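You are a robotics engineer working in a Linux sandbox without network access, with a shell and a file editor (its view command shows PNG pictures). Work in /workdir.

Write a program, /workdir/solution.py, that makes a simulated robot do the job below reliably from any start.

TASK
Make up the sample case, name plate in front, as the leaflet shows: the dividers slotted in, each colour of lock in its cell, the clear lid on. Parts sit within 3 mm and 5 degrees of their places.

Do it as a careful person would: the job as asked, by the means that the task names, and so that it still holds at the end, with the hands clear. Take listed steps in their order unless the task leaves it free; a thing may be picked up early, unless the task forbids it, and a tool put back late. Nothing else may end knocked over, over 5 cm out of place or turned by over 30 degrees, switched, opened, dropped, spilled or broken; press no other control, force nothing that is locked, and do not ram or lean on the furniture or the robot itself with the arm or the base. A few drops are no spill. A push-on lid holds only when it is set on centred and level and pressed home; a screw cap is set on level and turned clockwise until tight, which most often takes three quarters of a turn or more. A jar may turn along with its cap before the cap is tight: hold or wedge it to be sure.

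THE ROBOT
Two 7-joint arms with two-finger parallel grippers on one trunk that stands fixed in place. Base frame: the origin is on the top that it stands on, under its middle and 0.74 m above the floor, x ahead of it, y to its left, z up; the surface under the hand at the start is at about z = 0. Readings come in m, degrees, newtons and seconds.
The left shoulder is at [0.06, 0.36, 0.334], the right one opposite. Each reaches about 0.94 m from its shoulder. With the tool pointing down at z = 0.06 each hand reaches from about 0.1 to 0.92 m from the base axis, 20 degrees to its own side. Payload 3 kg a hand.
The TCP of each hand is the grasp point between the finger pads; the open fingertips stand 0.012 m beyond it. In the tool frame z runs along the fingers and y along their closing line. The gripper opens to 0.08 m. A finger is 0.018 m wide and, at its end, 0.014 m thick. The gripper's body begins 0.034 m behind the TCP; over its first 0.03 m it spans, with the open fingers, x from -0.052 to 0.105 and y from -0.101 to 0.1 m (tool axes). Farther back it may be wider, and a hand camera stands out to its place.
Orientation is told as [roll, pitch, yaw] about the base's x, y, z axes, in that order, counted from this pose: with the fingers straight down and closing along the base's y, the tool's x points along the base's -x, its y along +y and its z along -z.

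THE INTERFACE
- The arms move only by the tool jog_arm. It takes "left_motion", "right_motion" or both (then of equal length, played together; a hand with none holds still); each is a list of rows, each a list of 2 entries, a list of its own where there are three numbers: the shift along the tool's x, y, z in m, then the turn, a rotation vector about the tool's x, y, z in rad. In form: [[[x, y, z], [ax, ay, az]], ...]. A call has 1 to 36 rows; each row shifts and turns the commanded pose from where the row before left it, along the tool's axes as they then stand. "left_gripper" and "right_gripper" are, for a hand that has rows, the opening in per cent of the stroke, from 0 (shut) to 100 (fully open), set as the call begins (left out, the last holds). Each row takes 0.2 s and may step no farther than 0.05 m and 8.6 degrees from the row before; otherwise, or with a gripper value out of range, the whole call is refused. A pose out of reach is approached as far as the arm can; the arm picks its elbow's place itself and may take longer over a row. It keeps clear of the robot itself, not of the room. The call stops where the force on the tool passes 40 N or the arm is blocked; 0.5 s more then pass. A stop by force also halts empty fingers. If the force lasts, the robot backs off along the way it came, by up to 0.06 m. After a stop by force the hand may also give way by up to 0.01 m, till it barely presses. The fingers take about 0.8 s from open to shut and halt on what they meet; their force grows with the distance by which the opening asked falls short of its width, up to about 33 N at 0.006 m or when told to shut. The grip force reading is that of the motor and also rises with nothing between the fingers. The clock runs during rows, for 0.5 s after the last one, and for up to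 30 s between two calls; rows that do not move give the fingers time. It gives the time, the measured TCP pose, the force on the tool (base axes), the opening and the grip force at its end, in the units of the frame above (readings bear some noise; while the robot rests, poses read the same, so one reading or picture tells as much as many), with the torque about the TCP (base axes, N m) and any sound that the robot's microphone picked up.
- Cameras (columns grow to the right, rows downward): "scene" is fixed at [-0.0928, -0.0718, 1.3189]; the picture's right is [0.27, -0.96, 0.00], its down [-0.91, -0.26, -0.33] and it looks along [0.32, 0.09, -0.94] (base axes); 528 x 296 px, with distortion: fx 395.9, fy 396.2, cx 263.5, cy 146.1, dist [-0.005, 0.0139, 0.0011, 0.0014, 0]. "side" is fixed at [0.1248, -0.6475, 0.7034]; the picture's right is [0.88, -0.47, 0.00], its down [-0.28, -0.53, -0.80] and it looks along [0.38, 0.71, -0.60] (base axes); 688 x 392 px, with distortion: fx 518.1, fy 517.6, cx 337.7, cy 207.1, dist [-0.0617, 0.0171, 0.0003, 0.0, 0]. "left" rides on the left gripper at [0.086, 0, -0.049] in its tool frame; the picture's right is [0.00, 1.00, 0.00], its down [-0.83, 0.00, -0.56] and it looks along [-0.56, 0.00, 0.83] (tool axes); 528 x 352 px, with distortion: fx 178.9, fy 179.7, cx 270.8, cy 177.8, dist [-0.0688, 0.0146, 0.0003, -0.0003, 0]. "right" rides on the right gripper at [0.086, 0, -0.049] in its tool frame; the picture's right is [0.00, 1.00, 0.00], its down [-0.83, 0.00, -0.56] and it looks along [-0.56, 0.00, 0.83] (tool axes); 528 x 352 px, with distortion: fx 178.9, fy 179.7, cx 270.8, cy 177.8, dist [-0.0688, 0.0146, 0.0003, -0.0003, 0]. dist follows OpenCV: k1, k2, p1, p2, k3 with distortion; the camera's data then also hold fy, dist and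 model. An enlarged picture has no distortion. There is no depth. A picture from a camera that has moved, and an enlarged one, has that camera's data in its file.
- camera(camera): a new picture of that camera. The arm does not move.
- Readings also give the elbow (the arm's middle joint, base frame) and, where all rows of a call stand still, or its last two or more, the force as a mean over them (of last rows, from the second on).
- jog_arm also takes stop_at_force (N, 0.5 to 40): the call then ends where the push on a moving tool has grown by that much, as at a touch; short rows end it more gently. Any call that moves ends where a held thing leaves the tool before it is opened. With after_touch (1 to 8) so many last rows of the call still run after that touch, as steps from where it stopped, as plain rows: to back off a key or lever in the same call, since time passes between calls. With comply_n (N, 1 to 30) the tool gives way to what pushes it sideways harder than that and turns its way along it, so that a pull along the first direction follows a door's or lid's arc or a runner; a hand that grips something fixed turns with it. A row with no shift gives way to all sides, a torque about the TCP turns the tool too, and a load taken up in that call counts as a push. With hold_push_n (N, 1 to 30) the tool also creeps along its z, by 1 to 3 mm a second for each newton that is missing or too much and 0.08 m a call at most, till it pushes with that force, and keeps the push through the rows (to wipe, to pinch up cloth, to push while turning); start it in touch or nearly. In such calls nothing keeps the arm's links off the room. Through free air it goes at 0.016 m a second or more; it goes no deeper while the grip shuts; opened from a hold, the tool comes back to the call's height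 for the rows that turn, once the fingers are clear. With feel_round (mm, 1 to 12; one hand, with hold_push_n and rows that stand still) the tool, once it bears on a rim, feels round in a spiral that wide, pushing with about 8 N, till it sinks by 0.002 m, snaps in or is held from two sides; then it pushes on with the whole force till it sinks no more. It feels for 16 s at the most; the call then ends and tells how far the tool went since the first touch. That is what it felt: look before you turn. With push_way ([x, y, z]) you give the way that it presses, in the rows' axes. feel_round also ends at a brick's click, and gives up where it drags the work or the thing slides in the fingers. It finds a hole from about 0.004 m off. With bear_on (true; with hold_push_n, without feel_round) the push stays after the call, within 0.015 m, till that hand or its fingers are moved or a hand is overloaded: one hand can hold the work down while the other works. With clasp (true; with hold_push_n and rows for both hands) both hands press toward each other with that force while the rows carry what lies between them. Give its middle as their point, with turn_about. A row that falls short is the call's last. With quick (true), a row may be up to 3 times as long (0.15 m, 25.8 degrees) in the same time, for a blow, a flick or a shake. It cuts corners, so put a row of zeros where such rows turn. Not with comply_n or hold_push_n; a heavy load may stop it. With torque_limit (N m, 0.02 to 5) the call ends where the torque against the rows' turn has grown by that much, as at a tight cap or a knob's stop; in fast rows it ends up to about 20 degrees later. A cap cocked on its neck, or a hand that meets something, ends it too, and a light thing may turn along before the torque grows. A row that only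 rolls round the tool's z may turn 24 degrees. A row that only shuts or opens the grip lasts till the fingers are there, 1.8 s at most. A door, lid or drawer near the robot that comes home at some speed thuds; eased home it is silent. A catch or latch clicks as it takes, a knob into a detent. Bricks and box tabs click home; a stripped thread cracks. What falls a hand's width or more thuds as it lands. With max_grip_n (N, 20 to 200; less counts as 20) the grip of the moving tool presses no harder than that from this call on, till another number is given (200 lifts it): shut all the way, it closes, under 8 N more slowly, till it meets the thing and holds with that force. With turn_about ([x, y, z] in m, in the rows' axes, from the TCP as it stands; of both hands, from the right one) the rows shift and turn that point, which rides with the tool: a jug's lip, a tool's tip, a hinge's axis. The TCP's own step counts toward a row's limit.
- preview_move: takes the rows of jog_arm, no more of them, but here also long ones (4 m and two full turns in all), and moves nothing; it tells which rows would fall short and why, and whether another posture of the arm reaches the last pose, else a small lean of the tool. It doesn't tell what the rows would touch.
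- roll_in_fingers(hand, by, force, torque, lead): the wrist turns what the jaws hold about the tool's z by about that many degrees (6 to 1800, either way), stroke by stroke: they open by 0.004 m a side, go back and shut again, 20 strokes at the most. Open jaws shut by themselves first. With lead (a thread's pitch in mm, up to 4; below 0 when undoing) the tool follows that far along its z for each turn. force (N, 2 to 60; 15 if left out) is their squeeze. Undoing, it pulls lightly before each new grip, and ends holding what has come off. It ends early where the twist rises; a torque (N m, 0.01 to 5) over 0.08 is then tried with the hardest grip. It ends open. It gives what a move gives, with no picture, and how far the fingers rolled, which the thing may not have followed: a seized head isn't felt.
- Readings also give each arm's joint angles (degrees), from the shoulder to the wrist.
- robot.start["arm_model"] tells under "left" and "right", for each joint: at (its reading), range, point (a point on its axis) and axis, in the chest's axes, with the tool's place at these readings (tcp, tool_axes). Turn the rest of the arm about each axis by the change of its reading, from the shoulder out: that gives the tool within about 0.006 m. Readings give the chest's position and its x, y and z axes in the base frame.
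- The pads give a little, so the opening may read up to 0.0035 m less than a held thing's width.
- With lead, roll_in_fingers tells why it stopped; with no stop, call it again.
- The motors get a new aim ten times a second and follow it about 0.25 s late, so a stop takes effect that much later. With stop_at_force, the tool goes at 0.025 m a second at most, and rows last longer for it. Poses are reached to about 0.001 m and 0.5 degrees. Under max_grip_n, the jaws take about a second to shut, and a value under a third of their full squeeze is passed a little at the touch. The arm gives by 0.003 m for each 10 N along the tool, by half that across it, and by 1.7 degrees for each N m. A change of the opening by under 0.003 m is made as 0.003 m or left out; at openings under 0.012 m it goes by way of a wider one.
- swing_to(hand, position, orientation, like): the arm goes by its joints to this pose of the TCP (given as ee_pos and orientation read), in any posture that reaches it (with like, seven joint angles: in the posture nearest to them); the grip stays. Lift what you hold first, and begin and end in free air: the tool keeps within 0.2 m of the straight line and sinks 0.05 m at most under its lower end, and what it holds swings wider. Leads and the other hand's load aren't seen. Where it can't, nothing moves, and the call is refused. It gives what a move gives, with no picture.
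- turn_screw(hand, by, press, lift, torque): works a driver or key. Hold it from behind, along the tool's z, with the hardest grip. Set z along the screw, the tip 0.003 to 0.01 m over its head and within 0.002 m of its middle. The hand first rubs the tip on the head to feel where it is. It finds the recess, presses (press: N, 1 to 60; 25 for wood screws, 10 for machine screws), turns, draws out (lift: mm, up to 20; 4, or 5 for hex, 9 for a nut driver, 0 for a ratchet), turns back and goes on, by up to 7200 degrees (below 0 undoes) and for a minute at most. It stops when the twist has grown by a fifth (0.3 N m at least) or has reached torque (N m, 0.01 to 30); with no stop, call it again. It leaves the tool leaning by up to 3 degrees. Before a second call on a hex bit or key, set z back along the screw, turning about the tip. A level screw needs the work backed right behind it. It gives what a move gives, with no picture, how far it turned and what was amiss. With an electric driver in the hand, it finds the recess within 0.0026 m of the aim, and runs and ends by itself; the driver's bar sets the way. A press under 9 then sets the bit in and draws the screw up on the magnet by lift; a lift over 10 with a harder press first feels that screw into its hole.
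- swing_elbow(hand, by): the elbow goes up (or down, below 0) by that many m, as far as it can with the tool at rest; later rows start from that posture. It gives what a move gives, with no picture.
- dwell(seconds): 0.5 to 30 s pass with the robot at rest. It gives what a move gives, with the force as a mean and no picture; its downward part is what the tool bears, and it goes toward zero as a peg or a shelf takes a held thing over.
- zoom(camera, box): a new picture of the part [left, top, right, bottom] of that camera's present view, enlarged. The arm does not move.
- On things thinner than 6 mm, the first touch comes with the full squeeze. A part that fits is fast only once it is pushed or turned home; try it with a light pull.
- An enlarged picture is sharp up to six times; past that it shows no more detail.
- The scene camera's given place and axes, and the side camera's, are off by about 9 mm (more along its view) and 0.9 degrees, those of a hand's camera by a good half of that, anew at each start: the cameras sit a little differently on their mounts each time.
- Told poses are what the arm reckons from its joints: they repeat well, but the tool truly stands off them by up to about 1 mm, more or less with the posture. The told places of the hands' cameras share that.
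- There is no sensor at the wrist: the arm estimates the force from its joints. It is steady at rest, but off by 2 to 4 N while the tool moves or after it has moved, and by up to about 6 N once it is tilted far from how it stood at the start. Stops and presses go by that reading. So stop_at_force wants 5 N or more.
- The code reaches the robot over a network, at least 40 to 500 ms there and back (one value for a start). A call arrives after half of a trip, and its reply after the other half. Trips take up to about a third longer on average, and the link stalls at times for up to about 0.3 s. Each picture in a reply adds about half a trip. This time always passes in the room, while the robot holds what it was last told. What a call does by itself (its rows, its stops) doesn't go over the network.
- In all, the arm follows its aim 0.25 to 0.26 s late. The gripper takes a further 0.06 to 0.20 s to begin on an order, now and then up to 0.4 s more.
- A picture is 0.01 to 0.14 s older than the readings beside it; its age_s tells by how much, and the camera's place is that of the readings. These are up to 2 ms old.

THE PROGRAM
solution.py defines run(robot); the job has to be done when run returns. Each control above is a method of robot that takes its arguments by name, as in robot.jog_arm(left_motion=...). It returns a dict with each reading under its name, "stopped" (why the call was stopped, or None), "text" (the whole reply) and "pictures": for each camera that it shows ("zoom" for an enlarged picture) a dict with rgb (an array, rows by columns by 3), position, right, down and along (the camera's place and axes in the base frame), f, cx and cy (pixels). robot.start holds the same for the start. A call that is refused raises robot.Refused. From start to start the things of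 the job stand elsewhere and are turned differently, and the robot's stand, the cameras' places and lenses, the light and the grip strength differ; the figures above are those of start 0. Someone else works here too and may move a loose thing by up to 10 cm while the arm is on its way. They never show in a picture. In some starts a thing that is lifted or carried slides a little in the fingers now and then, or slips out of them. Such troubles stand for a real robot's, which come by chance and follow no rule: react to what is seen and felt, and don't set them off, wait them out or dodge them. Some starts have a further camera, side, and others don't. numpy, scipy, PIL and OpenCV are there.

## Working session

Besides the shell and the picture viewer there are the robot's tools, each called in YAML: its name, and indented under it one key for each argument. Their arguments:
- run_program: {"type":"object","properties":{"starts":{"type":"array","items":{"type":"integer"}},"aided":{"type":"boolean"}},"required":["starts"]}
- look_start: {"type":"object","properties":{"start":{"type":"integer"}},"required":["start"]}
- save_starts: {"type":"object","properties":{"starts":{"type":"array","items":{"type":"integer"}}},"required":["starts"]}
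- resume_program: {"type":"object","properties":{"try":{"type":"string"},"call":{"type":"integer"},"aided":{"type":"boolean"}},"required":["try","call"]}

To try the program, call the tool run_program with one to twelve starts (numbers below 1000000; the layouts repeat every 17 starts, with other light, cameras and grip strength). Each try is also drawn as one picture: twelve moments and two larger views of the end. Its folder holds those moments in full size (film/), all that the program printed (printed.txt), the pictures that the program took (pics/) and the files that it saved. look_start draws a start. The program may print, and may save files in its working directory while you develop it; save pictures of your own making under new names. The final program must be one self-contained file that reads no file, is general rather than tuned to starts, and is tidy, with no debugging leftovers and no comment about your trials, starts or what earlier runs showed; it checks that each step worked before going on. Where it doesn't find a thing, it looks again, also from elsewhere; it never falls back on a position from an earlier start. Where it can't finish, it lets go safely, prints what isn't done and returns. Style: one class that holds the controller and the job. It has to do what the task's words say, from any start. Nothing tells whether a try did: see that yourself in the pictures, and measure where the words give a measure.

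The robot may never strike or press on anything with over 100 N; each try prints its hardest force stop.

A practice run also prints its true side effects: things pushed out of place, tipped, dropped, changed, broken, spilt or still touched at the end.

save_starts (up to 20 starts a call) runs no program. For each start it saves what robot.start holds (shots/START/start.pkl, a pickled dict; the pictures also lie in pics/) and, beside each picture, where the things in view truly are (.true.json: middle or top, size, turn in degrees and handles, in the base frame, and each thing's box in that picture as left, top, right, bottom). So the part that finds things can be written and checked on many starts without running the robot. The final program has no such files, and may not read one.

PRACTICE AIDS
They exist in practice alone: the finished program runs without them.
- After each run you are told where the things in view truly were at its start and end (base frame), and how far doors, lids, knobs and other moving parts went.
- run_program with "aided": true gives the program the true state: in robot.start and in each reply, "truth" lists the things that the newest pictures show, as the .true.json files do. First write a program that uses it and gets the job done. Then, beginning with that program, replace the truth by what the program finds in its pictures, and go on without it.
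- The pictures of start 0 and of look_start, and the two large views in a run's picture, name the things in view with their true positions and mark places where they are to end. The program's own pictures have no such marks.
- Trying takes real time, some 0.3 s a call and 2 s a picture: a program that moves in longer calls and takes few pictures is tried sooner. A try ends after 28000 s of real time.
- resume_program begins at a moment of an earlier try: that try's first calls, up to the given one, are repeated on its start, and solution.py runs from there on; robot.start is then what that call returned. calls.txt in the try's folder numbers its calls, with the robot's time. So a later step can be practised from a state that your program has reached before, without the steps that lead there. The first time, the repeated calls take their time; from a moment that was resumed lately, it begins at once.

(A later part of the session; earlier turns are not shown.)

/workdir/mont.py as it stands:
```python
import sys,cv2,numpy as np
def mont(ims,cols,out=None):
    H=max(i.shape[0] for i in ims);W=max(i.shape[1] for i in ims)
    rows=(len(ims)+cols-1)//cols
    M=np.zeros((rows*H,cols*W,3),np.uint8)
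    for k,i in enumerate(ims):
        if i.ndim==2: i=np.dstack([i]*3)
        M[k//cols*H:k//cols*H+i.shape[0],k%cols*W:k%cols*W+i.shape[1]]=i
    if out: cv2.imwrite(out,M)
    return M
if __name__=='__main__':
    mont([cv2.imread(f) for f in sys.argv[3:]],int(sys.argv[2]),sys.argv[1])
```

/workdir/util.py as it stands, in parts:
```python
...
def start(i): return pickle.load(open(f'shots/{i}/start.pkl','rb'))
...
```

run_program:
  starts: [2,3,4,5,6,7,8,12,13,14,15,16]
  aided: true

```text
start 2: the program ran to its end; ended at 72 s after 40 calls; force stops 0; side effects: none; picture: runs/010_start2/film.png
truly, at the start (base frame, m): sample case middle [0.273, -0.037, 0.019], turned -85.0 degrees; long divider middle [0.474, 0.185, 0.017], turned -107.0 degrees; short divider middle [0.382, 0.213, 0.017], turned -107.0 degrees; short divider middle [0.413, 0.204, 0.017], turned -107.0 degrees; short divider middle [0.443, 0.195, 0.017], turned -107.0 degrees; red sample lock middle [0.496, -0.006, 0.009], turned 97.0 degrees; orange sample lock middle [0.344, -0.192, 0.009], turned -128.0 degrees; yellow sample lock middle [0.494, -0.136, 0.009], turned -95.0 degrees; green sample lock middle [0.402, 0.042, 0.009], turned -84.0 degrees; blue sample lock middle [0.43, -0.079, 0.009], turned -61.0 degrees; purple sample lock middle [0.418, -0.17, 0.009], turned -58.0 degrees; white sample lock middle [0.409, -0.017, 0.009], turned -92.0 degrees; black sample lock middle [0.489, 0.064, 0.009], turned -93.0 degrees; clear case lid middle [0.223, 0.205, 0.012], turned -94.0 degrees; sample leaflet middle [0.648, 0.113, 0.133], turned -90.0 degrees; lock leaflet middle [0.639, -0.42, 0.133], turned -90.0 degrees
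truly, at the end (base frame, m): sample case middle [0.273, -0.037, 0.019], turned -85.0 degrees; long divider middle [0.474, 0.185, 0.017], turned -107.0 degrees; short divider middle [0.382, 0.213, 0.017], turned -107.0 degrees; short divider middle [0.413, 0.204, 0.017], turned -107.0 degrees; short divider middle [0.443, 0.195, 0.017], turned -107.0 degrees; red sample lock middle [0.496, -0.006, 0.009], turned 97.0 degrees; orange sample lock middle [0.344, -0.192, 0.009], turned -128.0 degrees; yellow sample lock middle [0.494, -0.136, 0.009], turned -95.0 degrees; green sample lock middle [0.402, 0.042, 0.009], turned -84.0 degrees; blue sample lock middle [0.43, -0.079, 0.009], turned -61.0 degrees; purple sample lock middle [0.418, -0.17, 0.009], turned -58.0 degrees; white sample lock middle [0.409, -0.017, 0.009], turned -92.0 degrees; black sample lock middle [0.489, 0.064, 0.009], turned -93.0 degrees; clear case lid middle [0.223, 0.205, 0.012], turned -94.0 degrees; divider holder middle [0.428, 0.199, 0.007], turned -107.0 degrees; sample leaflet middle [0.648, 0.113, 0.133], turned -90.0 degrees
short divider 29.1 [([1, 0, 10], 0, 0, 0.0026)]
left go [0.413 0.204 0.028] err [ 0.9 -0.6  7.3] [-0.06 -0.19 -0.  ] F [-0.3, 0.5, 2.3] op 0.0026 stopped in row 2 (left hand): the force on the tool changed by as much as was asked; the commanded pose now lies on the row's line, as far along as the tool got [] 37.7 [23.3, 16.6, 0.3, 156.3, -0.9, 6.9, -82.5]
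white sample lock 29.1 [([-5, 0, 8], -90, 0, 0.0278), ([-4, 0, 8], -90, 1, 0.0278), ([-4, -1, 8], -90, 0, 0.0278), ([-5, 0, 8], -90, 1, 0.0278)]

start 3: the program ran to its end; ended at 66 s after 40 calls; force stops 0; side effects: none; picture: runs/010_start3/film.png
truly, at the start (base frame, m): sample case middle [0.27, -0.037, 0.019], turned -84.0 degrees; long divider middle [0.49, 0.22, 0.017], turned -91.0 degrees; short divider middle [0.394, 0.222, 0.017], turned -91.0 degrees; short divider middle [0.426, 0.221, 0.017], turned -91.0 degrees; short divider middle [0.458, 0.22, 0.017], turned -91.0 degrees; red sample lock middle [0.493, -0.023, 0.009], turned -93.0 degrees; orange sample lock middle [0.405, -0.075, 0.009], turned -97.0 degrees; yellow sample lock middle [0.489, -0.19, 0.009], turned 21.0 degrees; green sample lock middle [0.407, 0.05, 0.009], turned -63.0 degrees; blue sample lock middle [0.385, -0.183, 0.009], turned -51.0 degrees; purple sample lock middle [0.493, -0.116, 0.009], turned -75.0 degrees; white sample lock middle [0.412, -0.014, 0.009], turned -77.0 degrees; black sample lock middle [0.485, 0.061, 0.009], turned -69.0 degrees; clear case lid middle [0.287, 0.189, 0.012], turned -86.0 degrees; large spring middle [0.43, -0.283, 0.021], turned -90.0 degrees; sample leaflet middle [0.641, 0.076, 0.133], turned -90.0 degrees
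truly, at the end (base frame, m): sample case middle [0.27, -0.037, 0.019], turned -84.0 degrees; long divider middle [0.49, 0.22, 0.017], turned -91.0 degrees; short divider middle [0.394, 0.222, 0.017], turned -91.0 degrees; short divider middle [0.426, 0.22, 0.017], turned -91.0 degrees; short divider middle [0.458, 0.22, 0.017], turned -91.0 degrees; red sample lock middle [0.493, -0.023, 0.009], turned -93.0 degrees; orange sample lock middle [0.405, -0.075, 0.009], turned -97.0 degrees; yellow sample lock middle [0.489, -0.19, 0.009], turned 21.0 degrees; green sample lock middle [0.407, 0.05, 0.009], turned -63.0 degrees; blue sample lock middle [0.385, -0.183, 0.009], turned -51.0 degrees; purple sample lock middle [0.493, -0.116, 0.009], turned -75.0 degrees; white sample lock middle [0.412, -0.013, 0.009], turned -78.0 degrees; black sample lock middle [0.485, 0.061, 0.009], turned -69.0 degrees; clear case lid middle [0.287, 0.189, 0.012], turned -86.0 degrees; sample leaflet middle [0.641, 0.076, 0.133], turned -90.0 degrees; divider holder middle [0.442, 0.221, 0.007], turned -91.0 degrees
short divider 38.6 [([-1, 0, 10], 0, 0, 0.0025), ([0, 0, 12], 0, 0, 0.0025)]
left go [0.426 0.221 0.028] err [0.  0.3 0.8] [ 0.   0.1 -0.1] F [-0.2, -0.7, 0.8] op 0.0025 stopped in row 2 (left hand): the force on the tool changed by as much as was asked; the commanded pose now lies on the row's line, as far along as the tool got [] 35.4 [20.2, 18.3, 0.4, 155.1, -0.8, 6.7, -69.8]
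white sample lock 38.8 [([-4, 0, 8], -91, 0, 0.0278)]

start 4: the program ran to its end; ended at 42 s after 18 calls; force stops 0; side effects: none; picture: runs/010_start4/film.png
truly, at the start (base frame, m): sample case middle [0.222, -0.012, 0.019], turned 103.0 degrees; long divider middle [0.446, 0.246, 0.017], turned -96.0 degrees; short divider middle [0.35, 0.256, 0.017], turned -96.0 degrees; short divider middle [0.382, 0.253, 0.017], turned -96.0 degrees; short divider middle [0.414, 0.249, 0.017], turned -96.0 degrees; red sample lock middle [0.445, 0.024, 0.009], turned -99.0 degrees; orange sample lock middle [0.379, -0.025, 0.009], turned -92.0 degrees; yellow sample lock middle [0.374, -0.163, 0.009], turned -88.0 degrees; green sample lock middle [0.383, 0.138, 0.009], turned -110.0 degrees; blue sample lock middle [0.274, -0.162, 0.009], turned -64.0 degrees; purple sample lock middle [0.384, -0.074, 0.009], turned -97.0 degrees; white sample lock middle [0.355, 0.065, 0.009], turned -104.0 degrees; black sample lock middle [0.45, 0.107, 0.009], turned -84.0 degrees; clear case lid middle [0.24, 0.259, 0.012], turned -93.0 degrees; lock leaflet middle [0.589, -0.37, 0.133], turned -90.0 degrees; sample leaflet middle [0.598, 0.095, 0.133], turned -89.0 degrees
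truly, at the end (base frame, m): sample case middle [0.222, -0.012, 0.019], turned -77.0 degrees; long divider middle [0.446, 0.246, 0.017], turned -96.0 degrees; short divider middle [0.35, 0.256, 0.017], turned -96.0 degrees; short divider middle [0.382, 0.253, 0.017], turned -96.0 degrees; short divider middle [0.414, 0.249, 0.017], turned -96.0 degrees; red sample lock middle [0.445, 0.024, 0.009], turned -99.0 degrees; orange sample lock middle [0.385, -0.032, 0.009], turned -64.0 degrees; yellow sample lock middle [0.374, -0.163, 0.009], turned -88.0 degrees; green sample lock middle [0.383, 0.138, 0.009], turned -110.0 degrees; blue sample lock middle [0.274, -0.162, 0.009], turned -64.0 degrees; purple sample lock middle [0.384, -0.074, 0.009], turned -97.0 degrees; white sample lock middle [0.355, 0.065, 0.009], turned -104.0 degrees; black sample lock middle [0.45, 0.107, 0.009], turned -84.0 degrees; clear case lid middle [0.24, 0.259, 0.012], turned -93.0 degrees; divider holder middle [0.398, 0.251, 0.007], turned -96.0 degrees; large plunger middle [0.44, -0.461, 0.023], turned -90.0 degrees
left go [ 0.1948 -0.1009  0.028 ] err [-0.6 -0.1  0.2] [-0.1   0.03  0.1 ] F [-0.2, 1.8, 0.0] op 0.0098 None [] 25.7 [48.8, 27.9, 20.0, 137.6, -30.7, 18.3, 79.2]
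left go [ 0.154  -0.0754  0.028 ] err [ 0.  -0.1  1.1] [0.01 0.28 0.1 ] F [2.4, -2.1, -0.8] op 0.0098 None [] 28.2 [45.7, 26.0, 25.0, 143.1, -38.6, 16.7, 59.0]
left go [ 0.1314 -0.0329  0.028 ] err [-0.4 -0.1  0.9] [-0.1  -0.02  0.1 ] F [-1.0, 0.1, 0.5] op 0.0098 None [] 30.9 [42.4, 23.1, 27.1, 150.1, -49.2, 13.6, 39.0]
left go [0.1331 0.0152 0.028 ] err [ -1.5 -35.3   0.9] [1.00e-02 1.00e-01 2.24e+01] F [-1.8, -1.4, -2.0] op 0.0098 None [] 32.3 [40.6, 22.4, 27.7, 151.8, -51.5, 13.0, 32.7]
left go [0.1586 0.056  0.028 ] err [-26.8 -75.7   0.5] [-4.00e-02 -1.00e-01  5.19e+01] F [-2.7, -0.2, -1.0] op 0.0098 None [] 33.2 [40.8, 22.4, 27.4, 151.8, -52.0, 13.0, 32.7]
left go [0.2011 0.0786 0.028 ] err [ 0.2 -0.1  0.3] [ 0.22 -0.05  0.1 ] F [-1.8, -0.4, -0.1] op 0.0098 None [] 38.1 [16.9, 18.8, 29.6, 160.5, -71.7, 9.8, -50.3]
left go [0.2011 0.0786 0.026 ] err [ 0.3 -0.1  0.4] [ 0.22 -0.05  0.1 ] F [-1.3, 0.0, 3.3] op 0.0319 None [] 39.6 [17.4, 19.3, 28.9, 160.1, -72.9, 9.8, -49.3]
left go [0.2011 0.0786 0.15  ] err [ 0.5 -0.2  0.7] [-0.22  0.05 -0.1 ] F [-1.2, 3.0, 0.3] op 0.0319 None [] 41.8 [-69.8, 29.4, 121.4, 168.5, -44.5, 36.5, -73.6]

start 5: the program ran to its end; ended at 66 s after 40 calls; force stops 0; side effects: none; picture: runs/010_start5/film.png
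truly, at the start (base frame, m): sample case middle [0.265, -0.131, 0.019], turned -77.0 degrees; long divider middle [0.493, 0.192, 0.017], turned -82.0 degrees; short divider middle [0.398, 0.179, 0.017], turned -82.0 degrees; short divider middle [0.43, 0.183, 0.017], turned -82.0 degrees; short divider middle [0.462, 0.187, 0.017], turned -82.0 degrees; red sample lock middle [0.472, 0.07, 0.009], turned -90.0 degrees; orange sample lock middle [0.424, -0.116, 0.009], turned -94.0 degrees; yellow sample lock middle [0.503, -0.191, 0.009], turned -87.0 degrees; green sample lock middle [0.408, 0.056, 0.009], turned -87.0 degrees; blue sample lock middle [0.423, -0.199, 0.009], turned -59.0 degrees; purple sample lock middle [0.502, -0.084, 0.009], turned -91.0 degrees; white sample lock middle [0.431, -0.019, 0.009], turned -77.0 degrees; black sample lock middle [0.503, -0.005, 0.009], turned -96.0 degrees; clear case lid middle [0.258, 0.135, 0.012], turned -118.0 degrees; sample leaflet middle [0.639, 0.01, 0.133], turned -90.0 degrees; large spring middle [0.43, -0.333, 0.021], turned -90.0 degrees
truly, at the end (base frame, m): sample case middle [0.265, -0.131, 0.019], turned -77.0 degrees; long divider middle [0.493, 0.192, 0.017], turned -82.0 degrees; short divider middle [0.398, 0.178, 0.017], turned -82.0 degrees; short divider middle [0.43, 0.183, 0.017], turned -82.0 degrees; short divider middle [0.462, 0.187, 0.017], turned -82.0 degrees; red sample lock middle [0.472, 0.07, 0.009], turned -90.0 degrees; orange sample lock middle [0.424, -0.116, 0.009], turned -94.0 degrees; yellow sample lock middle [0.503, -0.191, 0.009], turned -87.0 degrees; green sample lock middle [0.408, 0.056, 0.009], turned -87.0 degrees; blue sample lock middle [0.423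, -0.199, 0.009], turned -59.0 degrees; purple sample lock middle [0.502, -0.084, 0.009], turned -91.0 degrees; white sample lock middle [0.428, -0.019, 0.009], turned -77.0 degrees; black sample lock middle [0.503, -0.005, 0.009], turned -96.0 degrees; clear case lid middle [0.258, 0.135, 0.012], turned -118.0 degrees; sample leaflet middle [0.639, 0.01, 0.133], turned -90.0 degrees; divider holder middle [0.446, 0.185, 0.007], turned -82.0 degrees
short divider 39.8 [([0, 0, 10], 0, 0, 0.0026)]
white sample lock 39.9 [([-4, 1, 8], -90, 0, 0.0277), ([-1, 0, 8], -90, 0, 0.0277)]

start 6: the program ran to its end; ended at 76 s after 40 calls; force stops 0; side effects: none; picture: runs/010_start6/film.png
truly, at the start (base frame, m): sample case middle [0.267, -0.062, 0.019], turned -114.0 degrees; long divider middle [0.476, 0.21, 0.017], turned -104.0 degrees; short divider middle [0.383, 0.232, 0.017], turned -104.0 degrees; short divider middle [0.414, 0.225, 0.017], turned -104.0 degrees; short divider middle [0.445, 0.217, 0.017], turned -104.0 degrees; red sample lock middle [0.496, -0.012, 0.009], turned -90.0 degrees; orange sample lock middle [0.428, -0.075, 0.009], turned -92.0 degrees; yellow sample lock middle [0.497, -0.199, 0.009], turned -121.0 degrees; green sample lock middle [0.386, 0.093, 0.009], turned -95.0 degrees; blue sample lock middle [0.415, -0.136, 0.009], turned -64.0 degrees; purple sample lock middle [0.503, -0.071, 0.009], turned -103.0 degrees; white sample lock middle [0.416, -0.009, 0.009], turned -85.0 degrees; black sample lock middle [0.485, 0.042, 0.009], turned -94.0 degrees; clear case lid middle [0.224, 0.2, 0.012], turned -123.0 degrees; sample leaflet middle [0.642, 0.061, 0.133], turned -90.0 degrees; lock leaflet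 middle [0.639, -0.42, 0.133], turned -90.0 degrees
truly, at the end (base frame, m): sample case middle [0.267, -0.062, 0.019], turned -114.0 degrees; long divider middle [0.475, 0.21, 0.017], turned -104.0 degrees; short divider middle [0.382, 0.233, 0.017], turned -104.0 degrees; short divider middle [0.414, 0.225, 0.017], turned -104.0 degrees; short divider middle [0.444, 0.217, 0.017], turned -104.0 degrees; red sample lock middle [0.496, -0.012, 0.009], turned -90.0 degrees; orange sample lock middle [0.428, -0.075, 0.009], turned -92.0 degrees; yellow sample lock middle [0.497, -0.199, 0.009], turned -121.0 degrees; green sample lock middle [0.386, 0.093, 0.009], turned -95.0 degrees; blue sample lock middle [0.415, -0.136, 0.009], turned -64.0 degrees; purple sample lock middle [0.503, -0.071, 0.009], turned -103.0 degrees; white sample lock middle [0.416, -0.009, 0.009], turned -85.0 degrees; black sample lock middle [0.485, 0.042, 0.009], turned -94.0 degrees; clear case lid middle [0.224, 0.2, 0.012], turned -123.0 degrees; sample leaflet middle [0.642, 0.061, 0.133], turned -90.0 degrees; divider holder middle [0.429, 0.221, 0.007], turned -104.0 degrees
short divider 36.2 [([0, 0, 10], 0, 0, 0.0025)]
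white sample lock 36.3 [([-3, 0, 8], -91, 0, 0.0277)]

start 7: the program ran to its end; ended at 72 s after 40 calls; force stops 0; side effects: none; picture: runs/010_start7/film.png
truly, at the start (base frame, m): sample case middle [0.284, -0.032, 0.019], turned -81.0 degrees; long divider middle [0.485, 0.288, 0.017], turned -91.0 degrees; short divider middle [0.389, 0.29, 0.017], turned -91.0 degrees; short divider middle [0.421, 0.289, 0.017], turned -91.0 degrees; short divider middle [0.453, 0.289, 0.017], turned -91.0 degrees; red sample lock middle [0.505, 0.037, 0.009], turned -89.0 degrees; orange sample lock middle [0.424, -0.038, 0.009], turned -121.0 degrees; yellow sample lock middle [0.503, -0.121, 0.009], turned -95.0 degrees; green sample lock middle [0.43, 0.154, 0.009], turned 14.0 degrees; blue sample lock middle [0.414, -0.135, 0.009], turned 88.0 degrees; purple sample lock middle [0.501, -0.019, 0.009], turned -80.0 degrees; white sample lock middle [0.413, 0.035, 0.009], turned -94.0 degrees; black sample lock middle [0.497, 0.12, 0.009], turned -93.0 degrees; clear case lid middle [0.253, 0.209, 0.012], turned -53.0 degrees; lock leaflet middle [0.639, -0.37, 0.133], turned -90.0 degrees; large plunger middle [0.49, -0.323, 0.023], turned -90.0 degrees
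truly, at the end (base frame, m): sample case middle [0.284, -0.032, 0.019], turned -81.0 degrees; long divider middle [0.484, 0.288, 0.017], turned -91.0 degrees; short divider middle [0.388, 0.29, 0.017], turned -91.0 degrees; short divider middle [0.42, 0.289, 0.017], turned -91.0 degrees; short divider middle [0.452, 0.289, 0.017], turned -91.0 degrees; red sample lock middle [0.505, 0.037, 0.009], turned -89.0 degrees; orange sample lock middle [0.424, -0.038, 0.009], turned -121.0 degrees; yellow sample lock middle [0.503, -0.121, 0.009], turned -95.0 degrees; green sample lock middle [0.43, 0.154, 0.009], turned 14.0 degrees; blue sample lock middle [0.414, -0.135, 0.009], turned 88.0 degrees; purple sample lock middle [0.501, -0.019, 0.009], turned -80.0 degrees; white sample lock middle [0.413, 0.035, 0.009], turned -94.0 degrees; black sample lock middle [0.497, 0.12, 0.009], turned -93.0 degrees; clear case lid middle [0.253, 0.209, 0.012], turned -53.0 degrees; sample leaflet middle [0.645, 0.125, 0.133], turned -91.0 degrees; divider holder middle [0.436, 0.289, 0.007], turned -91.0 degrees
short divider 44.0 [([0, 0, 11], 0, 0, 0.0025), ([-1, 0, 11], 0, 0, 0.0025), ([1, -1, 11], 0, 0, 0.0025)]
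left go [0.421 0.289 0.028] err [-0.8  0.2  7.6] [0.  0.1 0.2] F [-0.8, -1.4, 0.4] op 0.0025 stopped in row 2 (left hand): the force on the tool changed by as much as was asked; the commanded pose now lies on the row's line, as far along as the tool got [] 39.5 [12.7, 15.1, -0.9, 159.6, 2.9, 5.3, -81.9]
white sample lock 43.6 [([-4, -1, 8], -90, 0, 0.0277), ([-4, -1, 7], -90, 1, 0.0277), ([-4, -1, 8], -90, 0, 0.0277), ([-4, -1, 8], -90, 1, 0.0277)]

start 8: the program ran to its end; ended at 77 s after 40 calls; force stops 0; side effects: none; picture: runs/010_start8/film.png
truly, at the start (base frame, m): sample case middle [0.28, 0.01, 0.019], turned -111.0 degrees; long divider middle [0.498, 0.272, 0.017], turned -82.0 degrees; short divider middle [0.403, 0.258, 0.017], turned -82.0 degrees; short divider middle [0.435, 0.262, 0.017], turned -82.0 degrees; short divider middle [0.467, 0.267, 0.017], turned -82.0 degrees; red sample lock middle [0.503, 0.083, 0.009], turned -84.0 degrees; orange sample lock middle [0.423, 0.028, 0.009], turned -80.0 degrees; yellow sample lock middle [0.487, -0.1, 0.009], turned -71.0 degrees; green sample lock middle [0.424, 0.155, 0.009], turned -99.0 degrees; blue sample lock middle [0.456, -0.044, 0.009], turned -93.0 degrees; purple sample lock middle [0.495, 0.025, 0.009], turned -96.0 degrees; white sample lock middle [0.429, 0.083, 0.009], turned -82.0 degrees; black sample lock middle [0.503, 0.145, 0.009], turned -96.0 degrees; clear case lid middle [0.302, 0.314, 0.012], turned -91.0 degrees; lock leaflet middle [0.639, -0.32, 0.133], turned -90.0 degrees; large plunger middle [0.49, -0.273, 0.023], turned -90.0 degrees
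truly, at the end (base frame, m): sample case middle [0.28, 0.01, 0.019], turned -111.0 degrees; long divider middle [0.497, 0.271, 0.017], turned -82.0 degrees; short divider middle [0.402, 0.258, 0.017], turned -82.0 degrees; short divider middle [0.435, 0.262, 0.017], turned -82.0 degrees; short divider middle [0.466, 0.267, 0.017], turned -82.0 degrees; red sample lock middle [0.503, 0.083, 0.009], turned -84.0 degrees; orange sample lock middle [0.423, 0.028, 0.009], turned -80.0 degrees; yellow sample lock middle [0.487, -0.1, 0.009], turned -71.0 degrees; green sample lock middle [0.424, 0.155, 0.009], turned -99.0 degrees; blue sample lock middle [0.456, -0.044, 0.009], turned -93.0 degrees; purple sample lock middle [0.495, 0.025, 0.009], turned -96.0 degrees; white sample lock middle [0.43, 0.084, 0.009], turned -83.0 degrees; black sample lock middle [0.503, 0.145, 0.009], turned -96.0 degrees; clear case lid middle [0.302, 0.314, 0.012], turned -91.0 degrees; divider holder middle [0.45, 0.264, 0.007], turned -82.0 degrees; sample leaflet middle [0.639, 0.16, 0.133], turned -90.0 degrees
short divider 28.0 [([0, -1, 10], 0, 0, 0.0025)]
left go [0.435 0.262 0.028] err [ 0.7 -0.2  6.5] [-0.07 -0.21 -0.1 ] F [-0.1, 0.2, 0.1] op 0.0025 stopped in row 2 (left hand): the force on the tool changed by as much as was asked; the commanded pose now lies on the row's line, as far along as the tool got [] 40.4 [11.0, 17.0, 2.3, 156.0, -5.3, 6.9, -63.6]
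white sample lock 28.3 [([-4, 1, 8], -90, 0, 0.0278), ([-4, 0, 8], -91, 1, 0.0278), ([-4, 0, 8], -91, 0, 0.0278), ([-5, 0, 8], -90, 1, 0.0278), ([-5, 1, 8], -91, 0, 0.0278)]

start 12: the program ran to its end; ended at 87 s after 40 calls; force stops 0; side effects: none; picture: runs/010_start12/film.png
truly, at the start (base frame, m): sample case middle [0.268, -0.05, 0.019], turned -79.0 degrees; long divider middle [0.492, 0.188, 0.017], turned -89.0 degrees; short divider middle [0.396, 0.185, 0.017], turned -89.0 degrees; short divider middle [0.428, 0.186, 0.017], turned -89.0 degrees; short divider middle [0.46, 0.187, 0.017], turned -89.0 degrees; red sample lock middle [0.504, -0.02, 0.009], turned -86.0 degrees; orange sample lock middle [0.367, -0.204, 0.009], turned -99.0 degrees; yellow sample lock middle [0.428, -0.074, 0.009], turned -74.0 degrees; green sample lock middle [0.397, 0.087, 0.009], turned -102.0 degrees; blue sample lock middle [0.446, -0.148, 0.009], turned -107.0 degrees; purple sample lock middle [0.502, -0.073, 0.009], turned -92.0 degrees; white sample lock middle [0.429, 0.012, 0.009], turned -93.0 degrees; black sample lock middle [0.502, 0.066, 0.009], turned -90.0 degrees; clear case lid middle [0.284, 0.227, 0.012], turned -81.0 degrees; sample leaflet middle [0.642, 0.071, 0.133], turned -90.0 degrees; large spring middle [0.43, -0.283, 0.021], turned -90.0 degrees
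truly, at the end (base frame, m): sample case middle [0.268, -0.05, 0.019], turned -79.0 degrees; long divider middle [0.492, 0.187, 0.017], turned -89.0 degrees; short divider middle [0.396, 0.186, 0.017], turned -89.0 degrees; short divider middle [0.429, 0.186, 0.017], turned -89.0 degrees; short divider middle [0.46, 0.187, 0.017], turned -89.0 degrees; red sample lock middle [0.504, -0.02, 0.009], turned -86.0 degrees; orange sample lock middle [0.367, -0.204, 0.009], turned -99.0 degrees; yellow sample lock middle [0.428, -0.074, 0.009], turned -74.0 degrees; green sample lock middle [0.397, 0.087, 0.009], turned -102.0 degrees; blue sample lock middle [0.446, -0.148, 0.009], turned -107.0 degrees; purple sample lock middle [0.502, -0.073, 0.009], turned -92.0 degrees; white sample lock middle [0.429, 0.012, 0.009], turned -93.0 degrees; black sample lock middle [0.502, 0.066, 0.009], turned -90.0 degrees; clear case lid middle [0.284, 0.227, 0.012], turned -81.0 degrees; divider holder middle [0.444, 0.186, 0.007], turned -89.0 degrees; sample leaflet middle [0.642, 0.071, 0.133], turned -90.0 degrees
short divider 23.3 [([0, 0, 10], 0, 0, 0.0027), ([0, 0, 10], 0, 1, 0.0026), ([0, 0, 10], 0, 0, 0.0026)]
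left go [0.428 0.186 0.028] err [1.  0.2 6.8] [ 0.  -0.2 -0.2] F [0.3, -1.2, 0.4] op 0.0027 stopped in row 2 (left hand): the force on the tool changed by as much as was asked; the commanded pose now lies on the row's line, as far along as the tool got [] 44.4 [4.5, 19.5, 14.8, 151.4, -27.8, 10.7, -43.4]
white sample lock 23.8 [([-4, 0, 8], -90, 0, 0.0281), ([-4, 0, 9], -91, 1, 0.0281), ([-4, 0, 8], -90, 0, 0.0281), ([-5, 0, 8], -90, 1, 0.0281)]

start 13: the program ran to its end; ended at 74 s after 40 calls; force stops 0; side effects: none; picture: runs/010_start13/film.png
truly, at the start (base frame, m): sample case middle [0.271, 0.014, 0.019], turned -105.0 degrees; long divider middle [0.492, 0.288, 0.017], turned -89.0 degrees; short divider middle [0.396, 0.287, 0.017], turned -89.0 degrees; short divider middle [0.428, 0.287, 0.017], turned -89.0 degrees; short divider middle [0.46, 0.288, 0.017], turned -89.0 degrees; red sample lock middle [0.503, 0.083, 0.009], turned -84.0 degrees; orange sample lock middle [0.427, 0.017, 0.009], turned -98.0 degrees; yellow sample lock middle [0.415, -0.1, 0.009], turned -121.0 degrees; green sample lock middle [0.435, 0.156, 0.009], turned 93.0 degrees; blue sample lock middle [0.461, -0.04, 0.009], turned -84.0 degrees; purple sample lock middle [0.496, 0.024, 0.009], turned -89.0 degrees; white sample lock middle [0.436, 0.107, 0.009], turned -87.0 degrees; black sample lock middle [0.502, 0.138, 0.009], turned -98.0 degrees; clear case lid middle [0.239, 0.315, 0.012], turned -52.0 degrees; lock leaflet middle [0.639, -0.32, 0.133], turned -90.0 degrees; divider holder middle [0.444, 0.287, 0.007], turned -89.0 degrees
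truly, at the end (base frame, m): sample case middle [0.271, 0.014, 0.019], turned -105.0 degrees; long divider middle [0.492, 0.288, 0.017], turned -89.0 degrees; short divider middle [0.396, 0.287, 0.017], turned -89.0 degrees; short divider middle [0.428, 0.287, 0.017], turned -89.0 degrees; short divider middle [0.46, 0.288, 0.017], turned -89.0 degrees; red sample lock middle [0.503, 0.083, 0.009], turned -84.0 degrees; orange sample lock middle [0.427, 0.017, 0.009], turned -98.0 degrees; yellow sample lock middle [0.415, -0.1, 0.009], turned -121.0 degrees; green sample lock middle [0.439, 0.157, 0.009], turned 83.0 degrees; blue sample lock middle [0.461, -0.04, 0.009], turned -84.0 degrees; purple sample lock middle [0.496, 0.024, 0.009], turned -89.0 degrees; white sample lock middle [0.346, 0.149, 0.009], turned -87.0 degrees; black sample lock middle [0.502, 0.138, 0.009], turned -98.0 degrees; clear case lid middle [0.239, 0.315, 0.012], turned -52.0 degrees; divider holder middle [0.444, 0.287, 0.007], turned -89.0 degrees; sample leaflet middle [0.639, 0.16, 0.133], turned -90.0 degrees
short divider 42.9 [([-1, 0, 10], 0, 0, 0.0026), ([0, -1, 13], 0, 0, 0.0019)]
left go [0.428 0.287 0.028] err [0.1 0.8 2.3] [ 0.1  0.1 -0.2] F [0.1, -1.9, 0.0] op 0.0019 stopped in row 2 (left hand): the force on the tool changed by as much as was asked; the commanded pose now lies on the row's line, as far along as the tool got [] 39.8 [6.7, 16.9, 2.4, 157.9, -8.4, 5.4, -71.8]
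moved {'name': 'white sample lock', 'centre': [0.436, 0.107, 0.009], 'size': [0.029, 0.047, 0.018], 'yaw': -87.0, 'tilt': 0, 'foot_top_z': [0.0, 0.018]} {'name': 'white sample lock', 'centre': [0.417, 0.116, 0.009], 'size': [0.029, 0.047, 0.018], 'yaw': -87.0, 'tilt': 0, 'foot_top_z': [0.0, 0.018]}
left go [0.413  0.1158 0.017 ] err [ 0.3 -0.9  7.3] [0.19 0.11 0.1 ] F [-1.4, -1.2, 0.4] op 0.0419 stopped in row 2 (left hand): the force on the tool changed by as much as was asked; the commanded pose now lies on the row's line, as far along as the tool got [] 48.5 [30.1, 22.2, 3.2, 147.9, -7.5, 10.2, 43.5]
white sample lock 33.4 [([65, 38, 15], -90, 0, 0.0), ([65, 36, 81], -90, 0, 0.0), ([61, 195, 80], -57, 0, 0.0), ([65, 37, 81], -90, 0, 0.0), ([59, 195, 81], -57, 0, 0.0), ([65, 37, 80], -90, 0, 0.0)]

start 14: the program ran to its end; ended at 81 s after 40 calls; force stops 0; side effects: none; picture: runs/010_start14/film.png
truly, at the start (base frame, m): sample case middle [0.251, 0.063, 0.019], turned -95.0 degrees; long divider middle [0.492, 0.324, 0.017], turned -103.0 degrees; short divider middle [0.398, 0.345, 0.017], turned -103.0 degrees; short divider middle [0.429, 0.338, 0.017], turned -103.0 degrees; short divider middle [0.46, 0.331, 0.017], turned -103.0 degrees; red sample lock middle [0.502, 0.078, 0.009], turned -90.0 degrees; orange sample lock middle [0.316, -0.086, 0.009], turned -87.0 degrees; yellow sample lock middle [0.416, 0.019, 0.009], turned -75.0 degrees; green sample lock middle [0.425, 0.142, 0.009], turned -104.0 degrees; blue sample lock middle [0.418, -0.114, 0.009], turned -71.0 degrees; purple sample lock middle [0.498, -0.044, 0.009], turned -92.0 degrees; white sample lock middle [0.421, 0.077, 0.009], turned -85.0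 degrees; black sample lock middle [0.414, 0.22, 0.009], turned -118.0 degrees; clear case lid middle [0.274, 0.334, 0.012], turned 103.0 degrees; divider holder middle [0.445, 0.334, 0.007], turned -103.0 degrees; lock leaflet middle [0.639, -0.32, 0.133], turned -90.0 degrees
truly, at the end (base frame, m): sample case middle [0.251, 0.063, 0.019], turned -95.0 degrees; long divider middle [0.491, 0.323, 0.017], turned -103.0 degrees; short divider middle [0.398, 0.345, 0.017], turned -103.0 degrees; short divider middle [0.429, 0.337, 0.017], turned -103.0 degrees; short divider middle [0.46, 0.331, 0.017], turned -103.0 degrees; red sample lock middle [0.502, 0.078, 0.009], turned -90.0 degrees; orange sample lock middle [0.316, -0.086, 0.009], turned -87.0 degrees; yellow sample lock middle [0.416, 0.019, 0.009], turned -75.0 degrees; green sample lock middle [0.425, 0.142, 0.009], turned -104.0 degrees; blue sample lock middle [0.418, -0.114, 0.009], turned -71.0 degrees; purple sample lock middle [0.498, -0.044, 0.009], turned -92.0 degrees; white sample lock middle [0.421, 0.078, 0.009], turned -86.0 degrees; black sample lock middle [0.414, 0.22, 0.009], turned -118.0 degrees; clear case lid middle [0.274, 0.334, 0.012], turned 103.0 degrees; sample leaflet middle [0.646, 0.149, 0.133], turned -89.0 degrees; large spring middle [0.43, -0.183, 0.021], turned -90.0 degrees
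short divider 44.1 [([-1, 0, 10], 0, 0, 0.0025), ([-1, 0, 8], 0, 0, 0.0025), ([0, 0, 10], 0, 0, 0.0025), ([-1, 1, 10], 0, 0, 0.0025)]
white sample lock 44.0 [([-3, 0, 8], -91, 0, 0.0277)]

start 15: the program ran to its end; ended at 90 s after 40 calls; force stops 0; side effects: none; picture: runs/010_start15/film.png
truly, at the start (base frame, m): sample case middle [0.295, 0.008, 0.019], turned -88.0 degrees; long divider middle [0.497, 0.321, 0.017], turned -87.0 degrees; short divider middle [0.401, 0.316, 0.017], turned -87.0 degrees; short divider middle [0.433, 0.318, 0.017], turned -87.0 degrees; short divider middle [0.465, 0.32, 0.017], turned -87.0 degrees; red sample lock middle [0.5, 0.081, 0.009], turned -86.0 degrees; orange sample lock middle [0.425, 0.018, 0.009], turned -84.0 degrees; yellow sample lock middle [0.503, -0.041, 0.009], turned -87.0 degrees; green sample lock middle [0.403, 0.191, 0.009], turned -85.0 degrees; blue sample lock middle [0.424, -0.061, 0.009], turned 32.0 degrees; purple sample lock middle [0.495, 0.009, 0.009], turned -103.0 degrees; white sample lock middle [0.428, 0.1, 0.009], turned -73.0 degrees; black sample lock middle [0.498, 0.186, 0.009], turned -97.0 degrees; clear case lid middle [0.268, 0.303, 0.012], turned -112.0 degrees; sample leaflet middle [0.639, 0.16, 0.133], turned -90.0 degrees; divider holder middle [0.449, 0.319, 0.007], turned -87.0 degrees
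truly, at the end (base frame, m): sample case middle [0.295, 0.008, 0.019], turned -88.0 degrees; long divider middle [0.496, 0.321, 0.017], turned -87.0 degrees; short divider middle [0.4, 0.316, 0.017], turned -87.0 degrees; short divider middle [0.433, 0.318, 0.017], turned -87.0 degrees; short divider middle [0.464, 0.32, 0.017], turned -87.0 degrees; red sample lock middle [0.5, 0.081, 0.009], turned -86.0 degrees; orange sample lock middle [0.425, 0.018, 0.009], turned -84.0 degrees; yellow sample lock middle [0.503, -0.041, 0.009], turned -87.0 degrees; green sample lock middle [0.403, 0.191, 0.009], turned -85.0 degrees; blue sample lock middle [0.424, -0.061, 0.009], turned 32.0 degrees; purple sample lock middle [0.495, 0.009, 0.009], turned -103.0 degrees; white sample lock middle [0.429, 0.1, 0.009], turned -72.0 degrees; black sample lock middle [0.498, 0.186, 0.009], turned -97.0 degrees; clear case lid middle [0.268, 0.303, 0.012], turned -112.0 degrees; sample leaflet middle [0.639, 0.16, 0.133], turned -90.0 degrees; divider holder middle [0.448, 0.319, 0.007], turned -87.0 degrees
short divider 32.5 [([-1, 0, 10], 0, 1, 0.0025), ([0, 0, 9], 0, 0, 0.0025), ([-1, -1, 13], 0, 0, 0.0022)]
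left go [0.433 0.318 0.028] err [ 0.   0.8 10.5] [0.19 0.11 0.1 ] F [-0.6, 0.0, 0.2] op 0.0022 stopped in row 2 (left hand): the force on the tool changed by as much as was asked; the commanded pose now lies on the row's line, as far along as the tool got [] 47.5 [10.4, 15.1, -2.8, 158.3, 4.8, 6.8, -84.0]
white sample lock 32.4 [([-6, 0, 9], -89, 0, 0.0277), ([-6, -1, 9], -89, 1, 0.0277), ([-5, 0, 9], -89, 0, 0.0277), ([-6, 0, 9], -89, 1, 0.0277), ([-6, 0, 9], -89, 0, 0.0277)]

start 16: the program ran to its end; ended at 76 s after 40 calls; force stops 0; side effects: none; picture: runs/010_start16/film.png
truly, at the start (base frame, m): sample case middle [0.277, -0.08, 0.019], turned -84.0 degrees; long divider middle [0.465, 0.238, 0.017], turned -97.0 degrees; short divider middle [0.37, 0.25, 0.017], turned -97.0 degrees; short divider middle [0.402, 0.246, 0.017], turned -97.0 degrees; short divider middle [0.433, 0.242, 0.017], turned -97.0 degrees; red sample lock middle [0.503, -0.017, 0.009], turned -84.0 degrees; orange sample lock middle [0.433, -0.077, 0.009], turned -92.0 degrees; yellow sample lock middle [0.486, -0.215, 0.009], turned -119.0 degrees; green sample lock middle [0.382, 0.093, 0.009], turned -76.0 degrees; blue sample lock middle [0.397, -0.165, 0.009], turned -175.0 degrees; purple sample lock middle [0.47, -0.148, 0.009], turned -118.0 degrees; white sample lock middle [0.424, 0.009, 0.009], turned -101.0 degrees; black sample lock middle [0.47, 0.093, 0.009], turned -78.0 degrees; clear case lid middle [0.243, 0.193, 0.012], turned -74.0 degrees; lock leaflet middle [0.639, -0.42, 0.133], turned -90.0 degrees; sample leaflet middle [0.639, 0.06, 0.133], turned -90.0 degrees
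truly, at the end (base frame, m): sample case middle [0.277, -0.08, 0.019], turned -84.0 degrees; long divider middle [0.465, 0.239, 0.017], turned -97.0 degrees; short divider middle [0.369, 0.25, 0.017], turned -97.0 degrees; short divider middle [0.401, 0.246, 0.017], turned -97.0 degrees; short divider middle [0.433, 0.242, 0.017], turned -97.0 degrees; red sample lock middle [0.503, -0.017, 0.009], turned -84.0 degrees; orange sample lock middle [0.433, -0.077, 0.009], turned -92.0 degrees; yellow sample lock middle [0.486, -0.215, 0.009], turned -119.0 degrees; green sample lock middle [0.382, 0.093, 0.009], turned -76.0 degrees; blue sample lock middle [0.397, -0.165, 0.009], turned -175.0 degrees; purple sample lock middle [0.47, -0.148, 0.009], turned -118.0 degrees; white sample lock middle [0.424, 0.009, 0.009], turned -101.0 degrees; black sample lock middle [0.47, 0.093, 0.009], turned -78.0 degrees; clear case lid middle [0.243, 0.193, 0.012], turned -74.0 degrees; sample leaflet middle [0.639, 0.06, 0.133], turned -90.0 degrees; divider holder middle [0.417, 0.244, 0.007], turned -97.0 degrees
short divider 35.9 [([0, 0, 9], 0, 0, 0.0025)]
white sample lock 36.1 [([-4, 0, 8], -90, 0, 0.0277), ([-5, 0, 8], -90, 1, 0.0277)]
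```

```bash
cd /workdir
python3 mont.py v/a.png 2 runs/010_start4/pics/*zoom.png
```

```text
(no output)
```

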